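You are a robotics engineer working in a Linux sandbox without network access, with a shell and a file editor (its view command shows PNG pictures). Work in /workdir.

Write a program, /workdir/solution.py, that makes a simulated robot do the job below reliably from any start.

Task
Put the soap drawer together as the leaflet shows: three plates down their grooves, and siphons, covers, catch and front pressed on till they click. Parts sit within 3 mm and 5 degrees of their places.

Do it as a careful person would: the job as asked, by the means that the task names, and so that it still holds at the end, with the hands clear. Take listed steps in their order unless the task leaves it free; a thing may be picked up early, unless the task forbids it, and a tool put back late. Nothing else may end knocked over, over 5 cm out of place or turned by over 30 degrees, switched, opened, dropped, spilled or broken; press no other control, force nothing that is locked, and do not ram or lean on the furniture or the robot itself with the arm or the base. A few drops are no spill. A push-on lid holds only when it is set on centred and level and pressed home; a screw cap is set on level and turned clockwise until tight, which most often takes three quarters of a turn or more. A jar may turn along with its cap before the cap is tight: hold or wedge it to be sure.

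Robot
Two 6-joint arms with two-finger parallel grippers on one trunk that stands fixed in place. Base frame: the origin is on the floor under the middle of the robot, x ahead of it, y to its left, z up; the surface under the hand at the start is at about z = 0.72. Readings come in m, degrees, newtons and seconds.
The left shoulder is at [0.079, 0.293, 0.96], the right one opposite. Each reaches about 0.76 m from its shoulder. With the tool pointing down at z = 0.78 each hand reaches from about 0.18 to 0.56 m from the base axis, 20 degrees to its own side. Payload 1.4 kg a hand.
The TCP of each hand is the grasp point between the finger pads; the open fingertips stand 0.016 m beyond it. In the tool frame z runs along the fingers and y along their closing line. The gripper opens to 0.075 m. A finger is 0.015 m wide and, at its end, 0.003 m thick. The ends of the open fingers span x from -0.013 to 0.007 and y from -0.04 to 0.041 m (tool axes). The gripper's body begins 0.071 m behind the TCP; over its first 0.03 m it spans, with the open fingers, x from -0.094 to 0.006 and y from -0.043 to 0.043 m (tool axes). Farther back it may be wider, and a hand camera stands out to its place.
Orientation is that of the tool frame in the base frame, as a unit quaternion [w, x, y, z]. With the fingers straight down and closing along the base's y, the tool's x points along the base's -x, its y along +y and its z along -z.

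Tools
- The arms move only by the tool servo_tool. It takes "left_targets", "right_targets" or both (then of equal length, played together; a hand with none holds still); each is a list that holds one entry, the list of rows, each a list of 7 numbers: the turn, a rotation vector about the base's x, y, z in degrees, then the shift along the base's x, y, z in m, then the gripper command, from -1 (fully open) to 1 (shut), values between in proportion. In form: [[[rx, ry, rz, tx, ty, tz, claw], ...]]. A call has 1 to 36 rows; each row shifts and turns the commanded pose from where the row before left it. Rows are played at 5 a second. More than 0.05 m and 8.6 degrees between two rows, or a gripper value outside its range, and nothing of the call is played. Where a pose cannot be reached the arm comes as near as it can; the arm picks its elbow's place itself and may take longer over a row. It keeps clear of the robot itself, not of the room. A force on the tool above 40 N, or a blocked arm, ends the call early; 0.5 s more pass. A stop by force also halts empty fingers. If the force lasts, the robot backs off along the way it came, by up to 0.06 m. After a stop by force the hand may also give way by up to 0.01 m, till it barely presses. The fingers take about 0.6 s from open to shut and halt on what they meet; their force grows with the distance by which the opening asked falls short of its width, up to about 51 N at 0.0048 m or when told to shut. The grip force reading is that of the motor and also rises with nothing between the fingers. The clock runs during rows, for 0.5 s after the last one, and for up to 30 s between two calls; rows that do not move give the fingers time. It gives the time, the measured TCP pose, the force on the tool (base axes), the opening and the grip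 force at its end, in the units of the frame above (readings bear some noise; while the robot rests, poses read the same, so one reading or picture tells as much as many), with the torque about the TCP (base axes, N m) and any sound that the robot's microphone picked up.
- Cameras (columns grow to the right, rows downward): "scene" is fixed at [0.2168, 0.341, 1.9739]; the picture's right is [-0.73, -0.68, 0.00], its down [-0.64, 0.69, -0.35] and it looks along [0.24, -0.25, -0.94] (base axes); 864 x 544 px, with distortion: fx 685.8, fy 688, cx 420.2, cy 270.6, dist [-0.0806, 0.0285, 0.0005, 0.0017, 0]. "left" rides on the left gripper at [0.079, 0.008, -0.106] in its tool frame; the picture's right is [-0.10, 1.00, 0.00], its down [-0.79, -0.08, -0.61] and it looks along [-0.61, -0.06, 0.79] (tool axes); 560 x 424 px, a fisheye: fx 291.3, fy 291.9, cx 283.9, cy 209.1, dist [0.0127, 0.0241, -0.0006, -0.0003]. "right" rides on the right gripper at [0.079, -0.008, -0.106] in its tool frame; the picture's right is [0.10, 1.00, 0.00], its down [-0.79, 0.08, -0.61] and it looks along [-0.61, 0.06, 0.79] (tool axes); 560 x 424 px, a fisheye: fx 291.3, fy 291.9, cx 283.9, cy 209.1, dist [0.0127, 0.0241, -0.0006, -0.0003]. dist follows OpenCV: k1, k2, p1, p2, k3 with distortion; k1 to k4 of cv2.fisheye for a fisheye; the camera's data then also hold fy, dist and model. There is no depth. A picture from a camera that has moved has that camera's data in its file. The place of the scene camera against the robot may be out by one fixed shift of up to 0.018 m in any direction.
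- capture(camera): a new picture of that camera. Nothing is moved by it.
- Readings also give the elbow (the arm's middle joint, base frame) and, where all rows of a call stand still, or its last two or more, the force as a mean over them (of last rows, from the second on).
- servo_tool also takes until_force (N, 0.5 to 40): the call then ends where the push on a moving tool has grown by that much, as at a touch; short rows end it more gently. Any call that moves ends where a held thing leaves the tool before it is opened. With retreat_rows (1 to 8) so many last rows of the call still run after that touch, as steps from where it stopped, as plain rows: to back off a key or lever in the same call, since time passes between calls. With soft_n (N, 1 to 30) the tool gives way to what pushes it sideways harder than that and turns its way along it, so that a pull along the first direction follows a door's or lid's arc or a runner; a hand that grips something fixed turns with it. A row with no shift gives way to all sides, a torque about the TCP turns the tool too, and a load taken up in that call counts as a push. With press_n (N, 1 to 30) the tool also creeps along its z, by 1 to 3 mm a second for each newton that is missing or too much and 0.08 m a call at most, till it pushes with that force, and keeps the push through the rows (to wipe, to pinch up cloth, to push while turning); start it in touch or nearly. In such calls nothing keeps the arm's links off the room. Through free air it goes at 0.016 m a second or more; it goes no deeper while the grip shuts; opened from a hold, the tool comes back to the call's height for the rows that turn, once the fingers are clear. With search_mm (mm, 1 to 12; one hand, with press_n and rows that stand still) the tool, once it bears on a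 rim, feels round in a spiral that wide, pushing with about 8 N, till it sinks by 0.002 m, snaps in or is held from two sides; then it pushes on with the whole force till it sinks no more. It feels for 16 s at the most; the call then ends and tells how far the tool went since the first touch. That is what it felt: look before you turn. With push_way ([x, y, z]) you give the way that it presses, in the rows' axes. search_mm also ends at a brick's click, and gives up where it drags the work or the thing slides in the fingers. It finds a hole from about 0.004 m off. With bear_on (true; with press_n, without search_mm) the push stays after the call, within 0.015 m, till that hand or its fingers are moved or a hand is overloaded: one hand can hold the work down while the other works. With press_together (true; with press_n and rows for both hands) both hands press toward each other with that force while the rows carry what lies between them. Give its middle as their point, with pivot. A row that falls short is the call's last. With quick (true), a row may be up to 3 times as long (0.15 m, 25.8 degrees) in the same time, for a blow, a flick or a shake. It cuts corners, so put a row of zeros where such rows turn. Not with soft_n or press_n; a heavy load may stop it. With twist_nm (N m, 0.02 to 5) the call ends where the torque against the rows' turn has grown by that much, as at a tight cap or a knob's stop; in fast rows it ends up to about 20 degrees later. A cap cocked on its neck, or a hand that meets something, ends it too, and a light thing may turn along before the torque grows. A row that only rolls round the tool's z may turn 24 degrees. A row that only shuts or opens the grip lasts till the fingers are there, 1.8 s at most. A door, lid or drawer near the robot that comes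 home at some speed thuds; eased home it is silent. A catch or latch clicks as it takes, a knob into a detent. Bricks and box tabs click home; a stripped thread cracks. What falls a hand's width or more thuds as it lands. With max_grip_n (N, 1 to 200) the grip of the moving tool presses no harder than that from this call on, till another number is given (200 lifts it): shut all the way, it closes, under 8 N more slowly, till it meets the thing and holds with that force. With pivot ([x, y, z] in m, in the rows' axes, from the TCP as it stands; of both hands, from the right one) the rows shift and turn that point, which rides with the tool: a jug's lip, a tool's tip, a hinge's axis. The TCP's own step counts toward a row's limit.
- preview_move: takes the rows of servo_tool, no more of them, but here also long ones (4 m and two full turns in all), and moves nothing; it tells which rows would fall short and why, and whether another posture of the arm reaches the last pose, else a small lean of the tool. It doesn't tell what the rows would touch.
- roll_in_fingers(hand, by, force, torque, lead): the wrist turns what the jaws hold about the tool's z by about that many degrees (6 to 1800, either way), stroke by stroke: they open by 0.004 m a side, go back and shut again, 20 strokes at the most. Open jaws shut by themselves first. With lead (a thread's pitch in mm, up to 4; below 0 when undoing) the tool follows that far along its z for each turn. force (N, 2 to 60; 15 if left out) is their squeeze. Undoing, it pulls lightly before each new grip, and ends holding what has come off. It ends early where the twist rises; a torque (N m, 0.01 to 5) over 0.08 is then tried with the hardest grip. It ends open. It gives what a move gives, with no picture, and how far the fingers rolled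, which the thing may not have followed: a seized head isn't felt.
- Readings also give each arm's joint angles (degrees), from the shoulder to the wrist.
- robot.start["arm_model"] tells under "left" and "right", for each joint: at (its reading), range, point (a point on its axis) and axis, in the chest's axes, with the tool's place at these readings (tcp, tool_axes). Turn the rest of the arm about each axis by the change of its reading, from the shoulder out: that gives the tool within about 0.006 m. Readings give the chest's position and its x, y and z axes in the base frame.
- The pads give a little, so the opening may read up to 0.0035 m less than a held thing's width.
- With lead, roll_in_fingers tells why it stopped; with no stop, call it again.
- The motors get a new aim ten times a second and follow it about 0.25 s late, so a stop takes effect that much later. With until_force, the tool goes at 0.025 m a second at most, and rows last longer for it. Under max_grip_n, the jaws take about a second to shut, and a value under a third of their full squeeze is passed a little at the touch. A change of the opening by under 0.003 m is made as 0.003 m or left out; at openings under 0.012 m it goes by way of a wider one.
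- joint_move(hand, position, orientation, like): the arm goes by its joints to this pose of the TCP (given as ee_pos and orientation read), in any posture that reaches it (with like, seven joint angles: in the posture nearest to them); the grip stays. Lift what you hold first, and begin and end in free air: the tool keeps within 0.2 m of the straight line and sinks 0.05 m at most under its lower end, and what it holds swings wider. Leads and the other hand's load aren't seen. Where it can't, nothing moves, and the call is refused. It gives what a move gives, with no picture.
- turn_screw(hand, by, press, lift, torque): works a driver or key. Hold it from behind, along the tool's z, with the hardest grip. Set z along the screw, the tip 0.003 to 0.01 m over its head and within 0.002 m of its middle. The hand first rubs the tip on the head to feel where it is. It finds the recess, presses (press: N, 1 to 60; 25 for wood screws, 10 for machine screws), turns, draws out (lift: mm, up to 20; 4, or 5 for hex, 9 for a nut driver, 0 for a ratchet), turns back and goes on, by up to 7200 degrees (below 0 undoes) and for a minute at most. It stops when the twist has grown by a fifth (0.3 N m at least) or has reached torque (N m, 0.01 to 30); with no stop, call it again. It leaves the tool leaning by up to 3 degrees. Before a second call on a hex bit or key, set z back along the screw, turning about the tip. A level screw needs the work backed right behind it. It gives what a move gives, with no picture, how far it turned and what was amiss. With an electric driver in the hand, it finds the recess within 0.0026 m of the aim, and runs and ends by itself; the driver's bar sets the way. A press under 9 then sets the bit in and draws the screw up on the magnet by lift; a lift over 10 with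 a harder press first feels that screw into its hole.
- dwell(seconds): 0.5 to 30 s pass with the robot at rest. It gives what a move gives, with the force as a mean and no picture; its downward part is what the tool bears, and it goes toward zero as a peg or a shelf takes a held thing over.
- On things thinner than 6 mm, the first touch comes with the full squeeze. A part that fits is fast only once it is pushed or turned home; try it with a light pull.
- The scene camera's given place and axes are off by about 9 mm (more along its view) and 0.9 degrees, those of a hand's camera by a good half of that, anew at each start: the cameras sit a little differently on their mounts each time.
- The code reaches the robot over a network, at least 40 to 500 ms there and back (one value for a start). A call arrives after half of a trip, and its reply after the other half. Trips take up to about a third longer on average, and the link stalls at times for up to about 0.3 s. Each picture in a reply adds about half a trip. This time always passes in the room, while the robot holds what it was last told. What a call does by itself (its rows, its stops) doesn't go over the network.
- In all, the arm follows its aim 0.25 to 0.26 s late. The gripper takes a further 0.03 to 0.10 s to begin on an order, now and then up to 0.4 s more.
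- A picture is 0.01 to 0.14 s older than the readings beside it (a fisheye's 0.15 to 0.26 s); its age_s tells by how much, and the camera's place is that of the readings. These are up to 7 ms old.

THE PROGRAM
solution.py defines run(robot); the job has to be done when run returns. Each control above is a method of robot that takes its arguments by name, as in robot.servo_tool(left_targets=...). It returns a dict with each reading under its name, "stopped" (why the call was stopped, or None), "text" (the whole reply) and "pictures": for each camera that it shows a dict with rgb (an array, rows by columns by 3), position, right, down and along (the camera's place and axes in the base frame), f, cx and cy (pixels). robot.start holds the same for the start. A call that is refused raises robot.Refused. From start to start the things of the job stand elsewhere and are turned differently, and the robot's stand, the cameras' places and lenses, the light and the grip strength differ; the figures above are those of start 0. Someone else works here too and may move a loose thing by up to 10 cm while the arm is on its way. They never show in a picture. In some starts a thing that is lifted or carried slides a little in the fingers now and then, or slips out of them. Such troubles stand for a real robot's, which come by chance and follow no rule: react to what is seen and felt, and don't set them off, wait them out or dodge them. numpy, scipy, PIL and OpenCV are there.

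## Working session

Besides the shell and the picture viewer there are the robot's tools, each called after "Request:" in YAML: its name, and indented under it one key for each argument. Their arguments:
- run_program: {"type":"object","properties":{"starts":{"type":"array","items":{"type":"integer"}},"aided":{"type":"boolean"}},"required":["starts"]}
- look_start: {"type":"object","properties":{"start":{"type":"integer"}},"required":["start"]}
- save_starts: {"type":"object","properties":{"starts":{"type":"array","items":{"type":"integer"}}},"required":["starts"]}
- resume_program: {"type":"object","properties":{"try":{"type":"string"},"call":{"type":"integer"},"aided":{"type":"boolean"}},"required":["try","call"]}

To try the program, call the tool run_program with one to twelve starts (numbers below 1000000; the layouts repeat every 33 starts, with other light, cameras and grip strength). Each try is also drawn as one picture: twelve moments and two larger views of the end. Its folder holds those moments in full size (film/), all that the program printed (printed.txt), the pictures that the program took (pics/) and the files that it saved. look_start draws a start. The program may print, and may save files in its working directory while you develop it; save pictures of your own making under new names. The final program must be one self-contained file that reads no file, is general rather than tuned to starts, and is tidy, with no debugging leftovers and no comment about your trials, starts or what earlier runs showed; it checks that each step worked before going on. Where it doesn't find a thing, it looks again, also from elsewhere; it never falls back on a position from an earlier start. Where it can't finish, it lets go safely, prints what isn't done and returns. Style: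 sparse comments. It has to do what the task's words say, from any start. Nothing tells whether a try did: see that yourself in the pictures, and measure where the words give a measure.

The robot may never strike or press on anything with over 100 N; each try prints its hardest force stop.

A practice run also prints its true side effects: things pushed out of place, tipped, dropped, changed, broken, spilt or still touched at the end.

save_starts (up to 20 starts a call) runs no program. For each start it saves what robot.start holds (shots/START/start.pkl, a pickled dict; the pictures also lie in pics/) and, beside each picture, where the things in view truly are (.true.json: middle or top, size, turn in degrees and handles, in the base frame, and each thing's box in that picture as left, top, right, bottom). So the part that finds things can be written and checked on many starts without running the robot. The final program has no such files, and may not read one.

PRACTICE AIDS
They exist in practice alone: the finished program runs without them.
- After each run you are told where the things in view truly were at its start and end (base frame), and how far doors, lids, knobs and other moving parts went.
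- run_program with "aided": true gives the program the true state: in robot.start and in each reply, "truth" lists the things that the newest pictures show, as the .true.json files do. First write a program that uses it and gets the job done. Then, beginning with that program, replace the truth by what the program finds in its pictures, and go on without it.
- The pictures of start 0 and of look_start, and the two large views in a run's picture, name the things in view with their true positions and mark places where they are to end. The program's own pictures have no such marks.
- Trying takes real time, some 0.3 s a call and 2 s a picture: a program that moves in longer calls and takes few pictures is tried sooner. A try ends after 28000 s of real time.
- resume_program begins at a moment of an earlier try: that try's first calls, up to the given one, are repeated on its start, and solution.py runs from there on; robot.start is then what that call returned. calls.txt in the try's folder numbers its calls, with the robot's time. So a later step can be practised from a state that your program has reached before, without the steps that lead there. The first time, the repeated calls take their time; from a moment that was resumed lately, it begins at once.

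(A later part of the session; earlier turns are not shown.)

Request:
run_program:
  starts: [37,43,46,7,8,11,12,15,19,22]
  aided: true

```text
start 37: the program ran to its end; ended at 1073 s after 701 calls; force stops 0; side effects: none; picture: runs/015_start37/film.png
truly, at the start (base frame, m): blue liquid gate middle [0.507, -0.15, 0.76], turned -90.0 degrees; grey divider middle [0.507, -0.262, 0.76], turned -90.0 degrees; orange lint comb middle [0.565, -0.205, 0.76], turned -90.0 degrees; blue siphon cap middle [0.632, -0.126, 0.74], turned -115.0 degrees; pink well cover middle [0.477, 0.135, 0.74], turned -90.0 degrees; blue siphon cap middle [0.5, 0.342, 0.734], turned 152.0 degrees; yellow well cover middle [0.477, 0.223, 0.74], turned -90.0 degrees; red stop catch middle [0.453, 0.304, 0.735], turned -114.0 degrees; teal drawer front middle [0.444, -0.205, 0.762], turned -90.0 degrees; white soap drawer middle [0.541, 0.0, 0.753], turned -90.0 degrees; green work board middle [0.58, 0.0, 0.731], turned -90.0 degrees; yellow t-shirt middle [0.566, -0.482, 0.752], its own corners (two of the hem, then the upper outer ends) [[0.57, -0.561, 0.721], [0.562, -0.489, 0.721], [0.664, -0.433, 0.721], [0.489, -0.537, 0.721]], the middle of its top edge [0.588, -0.398, 0.725], 20% lying open
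truly, at the end (base frame, m): blue liquid gate middle [0.502, 0.025, 0.763], turned -90.0 degrees; grey divider middle [0.553, 0.025, 0.763], turned -90.0 degrees; orange lint comb middle [0.606, 0.025, 0.763], turned -90.0 degrees; blue siphon cap middle [0.602, -0.039, 0.763], turned 6.0 degrees; pink well cover middle [0.489, -0.039, 0.783], turned -90.0 degrees; blue siphon cap middle [0.509, -0.039, 0.763], turned -28.0 degrees; yellow well cover middle [0.582, -0.039, 0.783], turned -90.0 degrees; red stop catch middle [0.642, 0.024, 0.78], turned -89.0 degrees; teal drawer front middle [0.425, -0.002, 0.762], turned -90.0 degrees; yellow t-shirt middle [0.566, -0.482, 0.752], its own corners (two of the hem, then the upper outer ends) [[0.57, -0.561, 0.721], [0.562, -0.489, 0.721], [0.664, -0.433, 0.721], [0.489, -0.537, 0.721]], the middle of its top edge [0.588, -0.398, 0.725], 20% lying open
The soap drawer is put together.

start 43: the program ran to its end; ended at 1291 s after 720 calls; force stops 0; side effects: none; picture: runs/015_start43/film.png
truly, at the start (base frame, m): blue liquid gate middle [0.507, -0.1, 0.76], turned -90.0 degrees; grey divider middle [0.507, -0.212, 0.76], turned -90.0 degrees; orange lint comb middle [0.565, -0.155, 0.76], turned -90.0 degrees; blue siphon cap middle [0.628, 0.262, 0.74], turned 83.0 degrees; pink well cover middle [0.477, 0.185, 0.74], turned -90.0 degrees; blue siphon cap middle [0.384, 0.364, 0.734], turned 46.0 degrees; yellow well cover middle [0.477, 0.273, 0.74], turned -90.0 degrees; red stop catch middle [0.47, 0.342, 0.743], turned -90.0 degrees; teal drawer front middle [0.42, -0.172, 0.737], turned -99.0 degrees; white soap drawer middle [0.542, 0.05, 0.753], turned -90.0 degrees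; green work board middle [0.58, 0.05, 0.731], turned -90.0 degrees
truly, at the end (base frame, m): blue liquid gate middle [0.498, 0.076, 0.763], turned -90.0 degrees; grey divider middle [0.55, 0.075, 0.763], turned -90.0 degrees; orange lint comb middle [0.602, 0.075, 0.763], turned -90.0 degrees; blue siphon cap middle [0.599, 0.01, 0.763], turned -18.0 degrees; pink well cover middle [0.486, 0.011, 0.783], turned -90.0 degrees; blue siphon cap middle [0.506, 0.011, 0.763], turned 169.0 degrees; yellow well cover middle [0.579, 0.011, 0.783], turned -90.0 degrees; red stop catch middle [0.638, 0.074, 0.78], turned -89.0 degrees; teal drawer front middle [0.422, 0.048, 0.762], turned -91.0 degrees; yellow t-shirt middle [0.566, -0.432, 0.752], its own corners (two of the hem, then the upper outer ends) [[0.57, -0.511, 0.721], [0.562, -0.439, 0.721], [0.664, -0.383, 0.721], [0.489, -0.487, 0.721]], the middle of its top edge [0.588, -0.348, 0.725], 20% lying open
The soap drawer is put together.

start 46: the program ran to its end; ended at 1121 s after 666 calls; force stops 0; side effects: none; picture: runs/015_start46/film.png
truly, at the start (base frame, m): blue liquid gate middle [0.557, -0.2, 0.76], turned -90.0 degrees; grey divider middle [0.557, -0.312, 0.76], turned -90.0 degrees; orange lint comb middle [0.615, -0.255, 0.76], turned -90.0 degrees; blue siphon cap middle [0.705, 0.079, 0.74], turned -165.0 degrees; pink well cover middle [0.527, 0.085, 0.74], turned -90.0 degrees; blue siphon cap middle [0.514, 0.32, 0.732], turned 130.0 degrees; yellow well cover middle [0.527, 0.173, 0.74], turned -90.0 degrees; red stop catch middle [0.52, 0.242, 0.743], turned -90.0 degrees; teal drawer front middle [0.494, -0.255, 0.762], turned -90.0 degrees
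truly, at the end (base frame, m): blue liquid gate middle [0.55, -0.024, 0.763], turned -90.0 degrees; grey divider middle [0.602, -0.024, 0.763], turned -90.0 degrees; orange lint comb middle [0.655, -0.025, 0.763], turned -90.0 degrees; blue siphon cap middle [0.65, -0.089, 0.763], turned -171.0 degrees; pink well cover middle [0.537, -0.088, 0.783], turned -91.0 degrees; blue siphon cap middle [0.557, -0.088, 0.763], turned 37.0 degrees; yellow well cover middle [0.63, -0.089, 0.783], turned -91.0 degrees; red stop catch middle [0.69, -0.025, 0.78], turned -90.0 degrees; teal drawer front middle [0.474, -0.05, 0.762], turned -90.0 degrees; yellow t-shirt middle [0.616, -0.532, 0.752], its own corners (two of the hem, then the upper outer ends) [[0.62, -0.611, 0.721], [0.612, -0.539, 0.721], [0.714, -0.483, 0.721], [0.539, -0.587, 0.721]], the middle of its top edge [0.638, -0.448, 0.725], 20% lying open
The soap drawer is put together.

start 7: the program ran to its end; ended at 972 s after 683 calls; force stops 0; side effects: none; picture: runs/015_start7/film.png
truly, at the start (base frame, m): blue liquid gate middle [0.507, -0.05, 0.76], turned -90.0 degrees; grey divider middle [0.507, -0.162, 0.76], turned -90.0 degrees; orange lint comb middle [0.565, -0.105, 0.76], turned -90.0 degrees; blue siphon cap middle [0.633, 0.203, 0.74], turned 134.0 degrees; pink well cover middle [0.477, 0.235, 0.74], turned -90.0 degrees; blue siphon cap middle [0.435, 0.472, 0.734], turned -145.0 degrees; yellow well cover middle [0.477, 0.323, 0.74], turned -90.0 degrees; red stop catch middle [0.47, 0.392, 0.743], turned -90.0 degrees; teal drawer front middle [0.444, -0.105, 0.762], turned -90.0 degrees; white soap drawer middle [0.542, 0.1, 0.753], turned -90.0 degrees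; green work board middle [0.58, 0.1, 0.731], turned -90.0 degrees; yellow t-shirt middle [0.566, -0.382, 0.752], its own corners (two of the hem, then the upper outer ends) [[0.57, -0.461, 0.721], [0.562, -0.389, 0.721], [0.664, -0.333, 0.721], [0.489, -0.437, 0.721]], the middle of its top edge [0.588, -0.298, 0.725], 20% lying open
truly, at the end (base frame, m): blue liquid gate middle [0.499, 0.128, 0.763], turned -90.0 degrees; grey divider middle [0.551, 0.128, 0.763], turned -90.0 degrees; orange lint comb middle [0.604, 0.127, 0.763], turned -90.0 degrees; blue siphon cap middle [0.6, 0.063, 0.763], turned -34.0 degrees; pink well cover middle [0.487, 0.063, 0.783], turned -90.0 degrees; blue siphon cap middle [0.507, 0.063, 0.763], turned -36.0 degrees; yellow well cover middle [0.58, 0.063, 0.783], turned -90.0 degrees; red stop catch middle [0.64, 0.127, 0.78], turned -90.0 degrees; teal drawer front middle [0.424, 0.1, 0.762], turned -90.0 degrees; yellow t-shirt middle [0.566, -0.382, 0.752], its own corners (two of the hem, then the upper outer ends) [[0.57, -0.461, 0.721], [0.562, -0.389, 0.721], [0.664, -0.333, 0.721], [0.489, -0.437, 0.721]], the middle of its top edge [0.588, -0.298, 0.725], 20% lying open
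The soap drawer is put together.

start 8: the program ran to its end; ended at 1011 s after 635 calls; force stops 0; side effects: none; picture: runs/015_start8/film.png
truly, at the start (base frame, m): blue liquid gate middle [0.507, -0.1, 0.76], turned -90.0 degrees; grey divider middle [0.507, -0.212, 0.76], turned -90.0 degrees; orange lint comb middle [0.565, -0.155, 0.76], turned -90.0 degrees; blue siphon cap middle [0.638, 0.251, 0.74], turned 123.0 degrees; pink well cover middle [0.477, 0.185, 0.74], turned -90.0 degrees; blue siphon cap middle [0.433, 0.417, 0.732], turned 17.0 degrees; yellow well cover middle [0.477, 0.273, 0.74], turned -90.0 degrees; red stop catch middle [0.48, 0.346, 0.735], turned -135.0 degrees; teal drawer front middle [0.444, -0.155, 0.762], turned -90.0 degrees; yellow t-shirt middle [0.566, -0.432, 0.752], its own corners (two of the hem, then the upper outer ends) [[0.57, -0.511, 0.721], [0.562, -0.439, 0.721], [0.664, -0.383, 0.721], [0.489, -0.487, 0.721]], the middle of its top edge [0.589, -0.348, 0.725], 20% lying open; white soap drawer middle [0.541, 0.05, 0.753], turned -90.0 degrees; green work board middle [0.58, 0.05, 0.731], turned -90.0 degrees
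truly, at the end (base frame, m): blue liquid gate middle [0.5, 0.076, 0.763], turned -90.0 degrees; grey divider middle [0.552, 0.077, 0.763], turned -90.0 degrees; orange lint comb middle [0.604, 0.076, 0.763], turned -90.0 degrees; blue siphon cap middle [0.601, 0.012, 0.763], turned -169.0 degrees; pink well cover middle [0.488, 0.012, 0.783], turned -90.0 degrees; blue siphon cap middle [0.508, 0.012, 0.763], turned 14.0 degrees; yellow well cover middle [0.581, 0.012, 0.783], turned -90.0 degrees; red stop catch middle [0.64, 0.076, 0.78], turned -91.0 degrees; teal drawer front middle [0.424, 0.049, 0.762], turned -90.0 degrees; yellow t-shirt middle [0.566, -0.432, 0.752], its own corners (two of the hem, then the upper outer ends) [[0.57, -0.511, 0.721], [0.562, -0.439, 0.721], [0.664, -0.383, 0.721], [0.489, -0.487, 0.721]], the middle of its top edge [0.589, -0.348, 0.725], 20% lying open
The soap drawer is put together.

start 11: the program ran to its end; ended at 1496 s after 902 calls; force stops 0; side effects: none; picture: runs/015_start11/film.png
truly, at the start (base frame, m): blue liquid gate middle [0.507, -0.05, 0.76], turned -90.0 degrees; grey divider middle [0.507, -0.162, 0.76], turned -90.0 degrees; orange lint comb middle [0.565, -0.105, 0.76], turned -90.0 degrees; blue siphon cap middle [0.619, -0.052, 0.74], turned 170.0 degrees; pink well cover middle [0.477, 0.235, 0.74], turned -90.0 degrees; blue siphon cap middle [0.518, 0.461, 0.734], turned 175.0 degrees; yellow well cover middle [0.477, 0.323, 0.74], turned -90.0 degrees; red stop catch middle [0.485, 0.409, 0.735], turned 76.0 degrees; teal drawer front middle [0.463, -0.076, 0.739], turned 91.0 degrees; white soap drawer middle [0.542, 0.1, 0.753], turned -90.0 degrees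; green work board middle [0.58, 0.1, 0.731], turned -90.0 degrees; yellow t-shirt middle [0.566, -0.382, 0.752], its own corners (two of the hem, then the upper outer ends) [[0.57, -0.461, 0.721], [0.562, -0.389, 0.721], [0.664, -0.333, 0.721], [0.489, -0.437, 0.721]], the middle of its top edge [0.588, -0.298, 0.725], 20% lying open
truly, at the end (base frame, m): blue liquid gate middle [0.499, 0.125, 0.763], turned -90.0 degrees; grey divider middle [0.551, 0.126, 0.763], turned -90.0 degrees; orange lint comb middle [0.603, 0.126, 0.763], turned -90.0 degrees; blue siphon cap middle [0.6, 0.062, 0.763], turned -25.0 degrees; pink well cover middle [0.487, 0.061, 0.783], turned -90.0 degrees; blue siphon cap middle [0.507, 0.061, 0.763], turned -7.0 degrees; yellow well cover middle [0.58, 0.062, 0.783], turned -90.0 degrees; red stop catch middle [0.639, 0.126, 0.78], turned -90.0 degrees; teal drawer front middle [0.423, 0.098, 0.762], turned -90.0 degrees; yellow t-shirt middle [0.566, -0.382, 0.752], its own corners (two of the hem, then the upper outer ends) [[0.57, -0.461, 0.721], [0.562, -0.389, 0.721], [0.664, -0.333, 0.721], [0.489, -0.437, 0.721]], the middle of its top edge [0.588, -0.298, 0.725], 20% lying open
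The soap drawer is put together.

start 12: the program ran to its end; ended at 1194 s after 836 calls; force stops 0; side effects: none; picture: runs/015_start12/film.png
truly, at the start (base frame, m): blue liquid gate middle [0.507, -0.1, 0.76], turned -90.0 degrees; grey divider middle [0.507, -0.212, 0.76], turned -90.0 degrees; orange lint comb middle [0.565, -0.155, 0.76], turned -90.0 degrees; blue siphon cap middle [0.66, -0.07, 0.74], turned -164.0 degrees; pink well cover middle [0.477, 0.185, 0.74], turned -90.0 degrees; blue siphon cap middle [0.533, 0.409, 0.732], turned 110.0 degrees; yellow well cover middle [0.477, 0.273, 0.74], turned -90.0 degrees; red stop catch middle [0.451, 0.357, 0.735], turned -148.0 degrees; teal drawer front middle [0.423, -0.144, 0.739], turned -123.0 degrees; white soap drawer middle [0.542, 0.05, 0.753], turned -90.0 degrees; green work board middle [0.58, 0.05, 0.731], turned -90.0 degrees; yellow t-shirt middle [0.566, -0.432, 0.752], its own corners (two of the hem, then the upper outer ends) [[0.57, -0.511, 0.721], [0.562, -0.439, 0.721], [0.664, -0.383, 0.721], [0.489, -0.487, 0.721]], the middle of its top edge [0.588, -0.348, 0.725], 20% lying open
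truly, at the end (base frame, m): blue liquid gate middle [0.5, 0.075, 0.763], turned -90.0 degrees; grey divider middle [0.551, 0.074, 0.763], turned -90.0 degrees; orange lint comb middle [0.604, 0.075, 0.763], turned -90.0 degrees; blue siphon cap middle [0.6, 0.01, 0.763], turned -101.0 degrees; pink well cover middle [0.487, 0.01, 0.783], turned -90.0 degrees; blue siphon cap middle [0.507, 0.01, 0.763], turned 22.0 degrees; yellow well cover middle [0.58, 0.01, 0.783], turned -90.0 degrees; red stop catch middle [0.64, 0.074, 0.78], turned -91.0 degrees; teal drawer front middle [0.424, 0.047, 0.762], turned -90.0 degrees; yellow t-shirt middle [0.566, -0.432, 0.752], its own corners (two of the hem, then the upper outer ends) [[0.57, -0.511, 0.721], [0.562, -0.439, 0.721], [0.664, -0.383, 0.721], [0.489, -0.487, 0.721]], the middle of its top edge [0.588, -0.348, 0.725], 20% lying open
The soap drawer is put together.

start 15: the program ran to its end; ended at 1057 s after 712 calls; force stops 0; side effects: none; picture: runs/015_start15/film.png
truly, at the start (base frame, m): blue liquid gate middle [0.507, -0.1, 0.76], turned -90.0 degrees; grey divider middle [0.507, -0.212, 0.76], turned -90.0 degrees; orange lint comb middle [0.565, -0.155, 0.76], turned -90.0 degrees; blue siphon cap middle [0.623, 0.204, 0.74], turned 123.0 degrees; pink well cover middle [0.477, 0.185, 0.74], turned -90.0 degrees; blue siphon cap middle [0.597, 0.36, 0.74], turned 177.0 degrees; yellow well cover middle [0.477, 0.273, 0.74], turned -90.0 degrees; red stop catch middle [0.452, 0.351, 0.735], turned -157.0 degrees; teal drawer front middle [0.432, -0.141, 0.739], turned -77.0 degrees; yellow t-shirt middle [0.566, -0.432, 0.752], its own corners (two of the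 hem, then the upper outer ends) [[0.57, -0.511, 0.721], [0.562, -0.439, 0.721], [0.664, -0.383, 0.721], [0.489, -0.487, 0.721]], the middle of its top edge [0.589, -0.348, 0.725], 20% lying open
truly, at the end (base frame, m): blue liquid gate middle [0.501, 0.076, 0.763], turned -90.0 degrees; grey divider middle [0.552, 0.076, 0.763], turned -90.0 degrees; orange lint comb middle [0.604, 0.076, 0.763], turned -90.0 degrees; blue siphon cap middle [0.601, 0.011, 0.763], turned -172.0 degrees; pink well cover middle [0.488, 0.011, 0.783], turned -90.0 degrees; blue siphon cap middle [0.508, 0.011, 0.763], turned -40.0 degrees; yellow well cover middle [0.581, 0.011, 0.783], turned -90.0 degrees; red stop catch middle [0.641, 0.075, 0.78], turned -89.0 degrees; teal drawer front middle [0.425, 0.048, 0.762], turned -90.0 degrees; yellow t-shirt middle [0.566, -0.432, 0.752], its own corners (two of the hem, then the upper outer ends) [[0.57, -0.511, 0.721], [0.562, -0.439, 0.721], [0.664, -0.383, 0.721], [0.489, -0.487, 0.721]], the middle of its top edge [0.589, -0.348, 0.725], 20% lying open
The soap drawer is put together.

start 19: the program ran to its end; ended at 1010 s after 646 calls; force stops 0; side effects: none; picture: runs/015_start19/film.png
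truly, at the start (base frame, m): blue liquid gate middle [0.507, -0.1, 0.76], turned -90.0 degrees; grey divider middle [0.507, -0.212, 0.76], turned -90.0 degrees; orange lint comb middle [0.565, -0.155, 0.76], turned -90.0 degrees; blue siphon cap middle [0.641, -0.097, 0.74], turned -150.0 degrees; pink well cover middle [0.477, 0.185, 0.74], turned -90.0 degrees; blue siphon cap middle [0.491, 0.414, 0.734], turned 109.0 degrees; yellow well cover middle [0.477, 0.273, 0.74], turned -90.0 degrees; red stop catch middle [0.47, 0.342, 0.743], turned -90.0 degrees; teal drawer front middle [0.444, -0.155, 0.762], turned -90.0 degrees; white soap drawer middle [0.542, 0.05, 0.753], turned -90.0 degrees; green work board middle [0.58, 0.05, 0.731], turned -90.0 degrees; yellow t-shirt middle [0.566, -0.432, 0.752], its own corners (two of the hem, then the upper outer ends) [[0.57, -0.511, 0.721], [0.562, -0.439, 0.721], [0.664, -0.383, 0.721], [0.489, -0.487, 0.721]], the middle of its top edge [0.588, -0.348, 0.725], 20% lying open
truly, at the end (base frame, m): blue liquid gate middle [0.5, 0.075, 0.763], turned -90.0 degrees; grey divider middle [0.552, 0.076, 0.763], turned -90.0 degrees; orange lint comb middle [0.604, 0.075, 0.763], turned -90.0 degrees; blue siphon cap middle [0.601, 0.011, 0.763], turned -22.0 degrees; pink well cover middle [0.488, 0.011, 0.783], turned -90.0 degrees; blue siphon cap middle [0.508, 0.011, 0.763], turned 145.0 degrees; yellow well cover middle [0.581, 0.011, 0.783], turned -90.0 degrees; red stop catch middle [0.64, 0.075, 0.78], turned -89.0 degrees; teal drawer front middle [0.424, 0.047, 0.762], turned -89.0 degrees; yellow t-shirt middle [0.566, -0.432, 0.752], its own corners (two of the hem, then the upper outer ends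) [[0.57, -0.511, 0.721], [0.562, -0.439, 0.721], [0.664, -0.383, 0.721], [0.489, -0.487, 0.721]], the middle of its top edge [0.588, -0.348, 0.725], 20% lying open
The soap drawer is put together.

start 22: the program ran to its end; ended at 1227 s after 688 calls; force stops 0; side effects: none; picture: runs/015_start22/film.png
truly, at the start (base frame, m): blue liquid gate middle [0.507, -0.1, 0.76], turned -90.0 degrees; grey divider middle [0.507, -0.212, 0.76], turned -90.0 degrees; orange lint comb middle [0.565, -0.155, 0.76], turned -90.0 degrees; blue siphon cap middle [0.624, 0.264, 0.74], turned -166.0 degrees; pink well cover middle [0.477, 0.185, 0.74], turned -90.0 degrees; blue siphon cap middle [0.506, 0.37, 0.739], turned 136.0 degrees; yellow well cover middle [0.477, 0.273, 0.74], turned -90.0 degrees; red stop catch middle [0.458, 0.358, 0.735], turned 75.0 degrees; teal drawer front middle [0.444, -0.155, 0.762], turned -90.0 degrees; yellow t-shirt middle [0.566, -0.432, 0.752], its own corners (two of the hem, then the upper outer ends) [[0.57, -0.511, 0.721], [0.562, -0.439, 0.721], [0.664, -0.383, 0.721], [0.489, -0.487, 0.721]], the middle of its top edge [0.588, -0.348, 0.725], 20% lying open
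truly, at the end (base frame, m): blue liquid gate middle [0.504, 0.077, 0.763], turned -91.0 degrees; grey divider middle [0.556, 0.077, 0.763], turned -91.0 degrees; orange lint comb middle [0.608, 0.076, 0.763], turned -91.0 degrees; blue siphon cap middle [0.603, 0.011, 0.763], turned -34.0 degrees; pink well cover middle [0.49, 0.012, 0.783], turned -91.0 degrees; blue siphon cap middle [0.51, 0.012, 0.763], turned -4.0 degrees; yellow well cover middle [0.583, 0.012, 0.783], turned -90.0 degrees; red stop catch middle [0.643, 0.075, 0.78], turned -91.0 degrees; teal drawer front middle [0.427, 0.05, 0.762], turned -90.0 degrees; yellow t-shirt middle [0.566, -0.432, 0.752], its own corners (two of the hem, then the upper outer ends) [[0.57, -0.511, 0.721], [0.562, -0.439, 0.721], [0.664, -0.383, 0.721], [0.489, -0.487, 0.721]], the middle of its top edge [0.588, -0.348, 0.725], 20% lying open
The soap drawer is put together.
```

```bash
cd /workdir && cp -r src src_015; cat > tools/tr.sh <<'EOF'
#!/bin/bash
# tr.sh run : troubles and retries per start
for d in runs/$1_*; do echo "== $d $(grep -c 'heard: snap' $d/log.txt) snaps"; grep -E "TROUBLE|DONE|sink False|servo_tool|dwell|press_anew|> put_down|> find" $d/log.txt | grep -v "\['heard: snap'\]" | grep -v "put_down drawer" | sed 's/|[0-9]*\]/]/' | cut -c1-150 | awk '{k=$2 $3; if(k=="sinkFalse"){n++;c=$1}else{if(n)printf("  %s sink False x%d %s\n",c,n,k=="assembleDONE"?$4" "$5:"");n=0;if(k!="assembleDONE")print}}'; done
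EOF
chmod +x tools/tr.sh; tools/tr.sh 015
```

```text
== runs/015_start11 6 snaps
[288] > press_anew back siphon
[363] TROUBLE the front siphon has moved
[365] > find
[427] > press_anew front siphon
[602] TROUBLE the right hand has no hold on the red catch
[617] TROUBLE the right hand has no hold on the red catch
[643] TROUBLE the right hand has no hold on the red catch
[664] TROUBLE the right hand has no hold on the red catch
[687] TROUBLE the right hand has no hold on the red catch
[710] TROUBLE the right hand has no hold on the red catch
[849] > press_anew teal front
== runs/015_start12 6 snaps
[132] TROUBLE the grey divider has left its place
[132] > find
[334] > press_anew back siphon
[451] > press_anew front siphon
[671] > press_anew red catch
[777] > press_anew teal front
== runs/015_start15 6 snaps
  [281] sink False x2 
[310] > press_anew back siphon
[402] > press_anew front siphon
[576] > press_anew red catch
== runs/015_start19 6 snaps
[291] > press_anew back siphon
[390] > press_anew front siphon
== runs/015_start22 6 snaps
[269] > press_anew back siphon
[351] > press_anew front siphon
[355] servo_tool ['right hand out of reach, approached as far as the arm can: row 29 (row 29: the arm would meet the other arm; short by 0.01 m and 2.
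[355] TROUBLE the right arm was stopped on its way
[356] > press_anew front siphon
[546] TROUBLE the right hand has no hold on the red catch
== runs/015_start37 6 snaps
[296] > press_anew back siphon
[399] > press_anew front siphon
[569] > press_anew red catch
  [642] sink False x2 teal front
== runs/015_start43 6 snaps
[274] > press_anew back siphon
[380] > press_anew front siphon
[606] TROUBLE the left hand has no clear way to the teal front
[676] > press_anew teal front
== runs/015_start46 6 snaps
[291] > press_anew back siphon
[391] > press_anew front siphon
== runs/015_start7 6 snaps
[49] servo_tool ['stopped in row 5 (right hand): the held thing left the tool; the commanded pose is now the measured one']
[49] TROUBLE the drawer has slipped out
[50] > find
[291] > press_anew back siphon
[379] > press_anew front siphon
  [502] sink False x1 pink cover
[633] > press_anew teal front
== runs/015_start8 6 snaps
[271] > press_anew back siphon
[347] > press_anew front siphon
[531] > press_anew red catch
```

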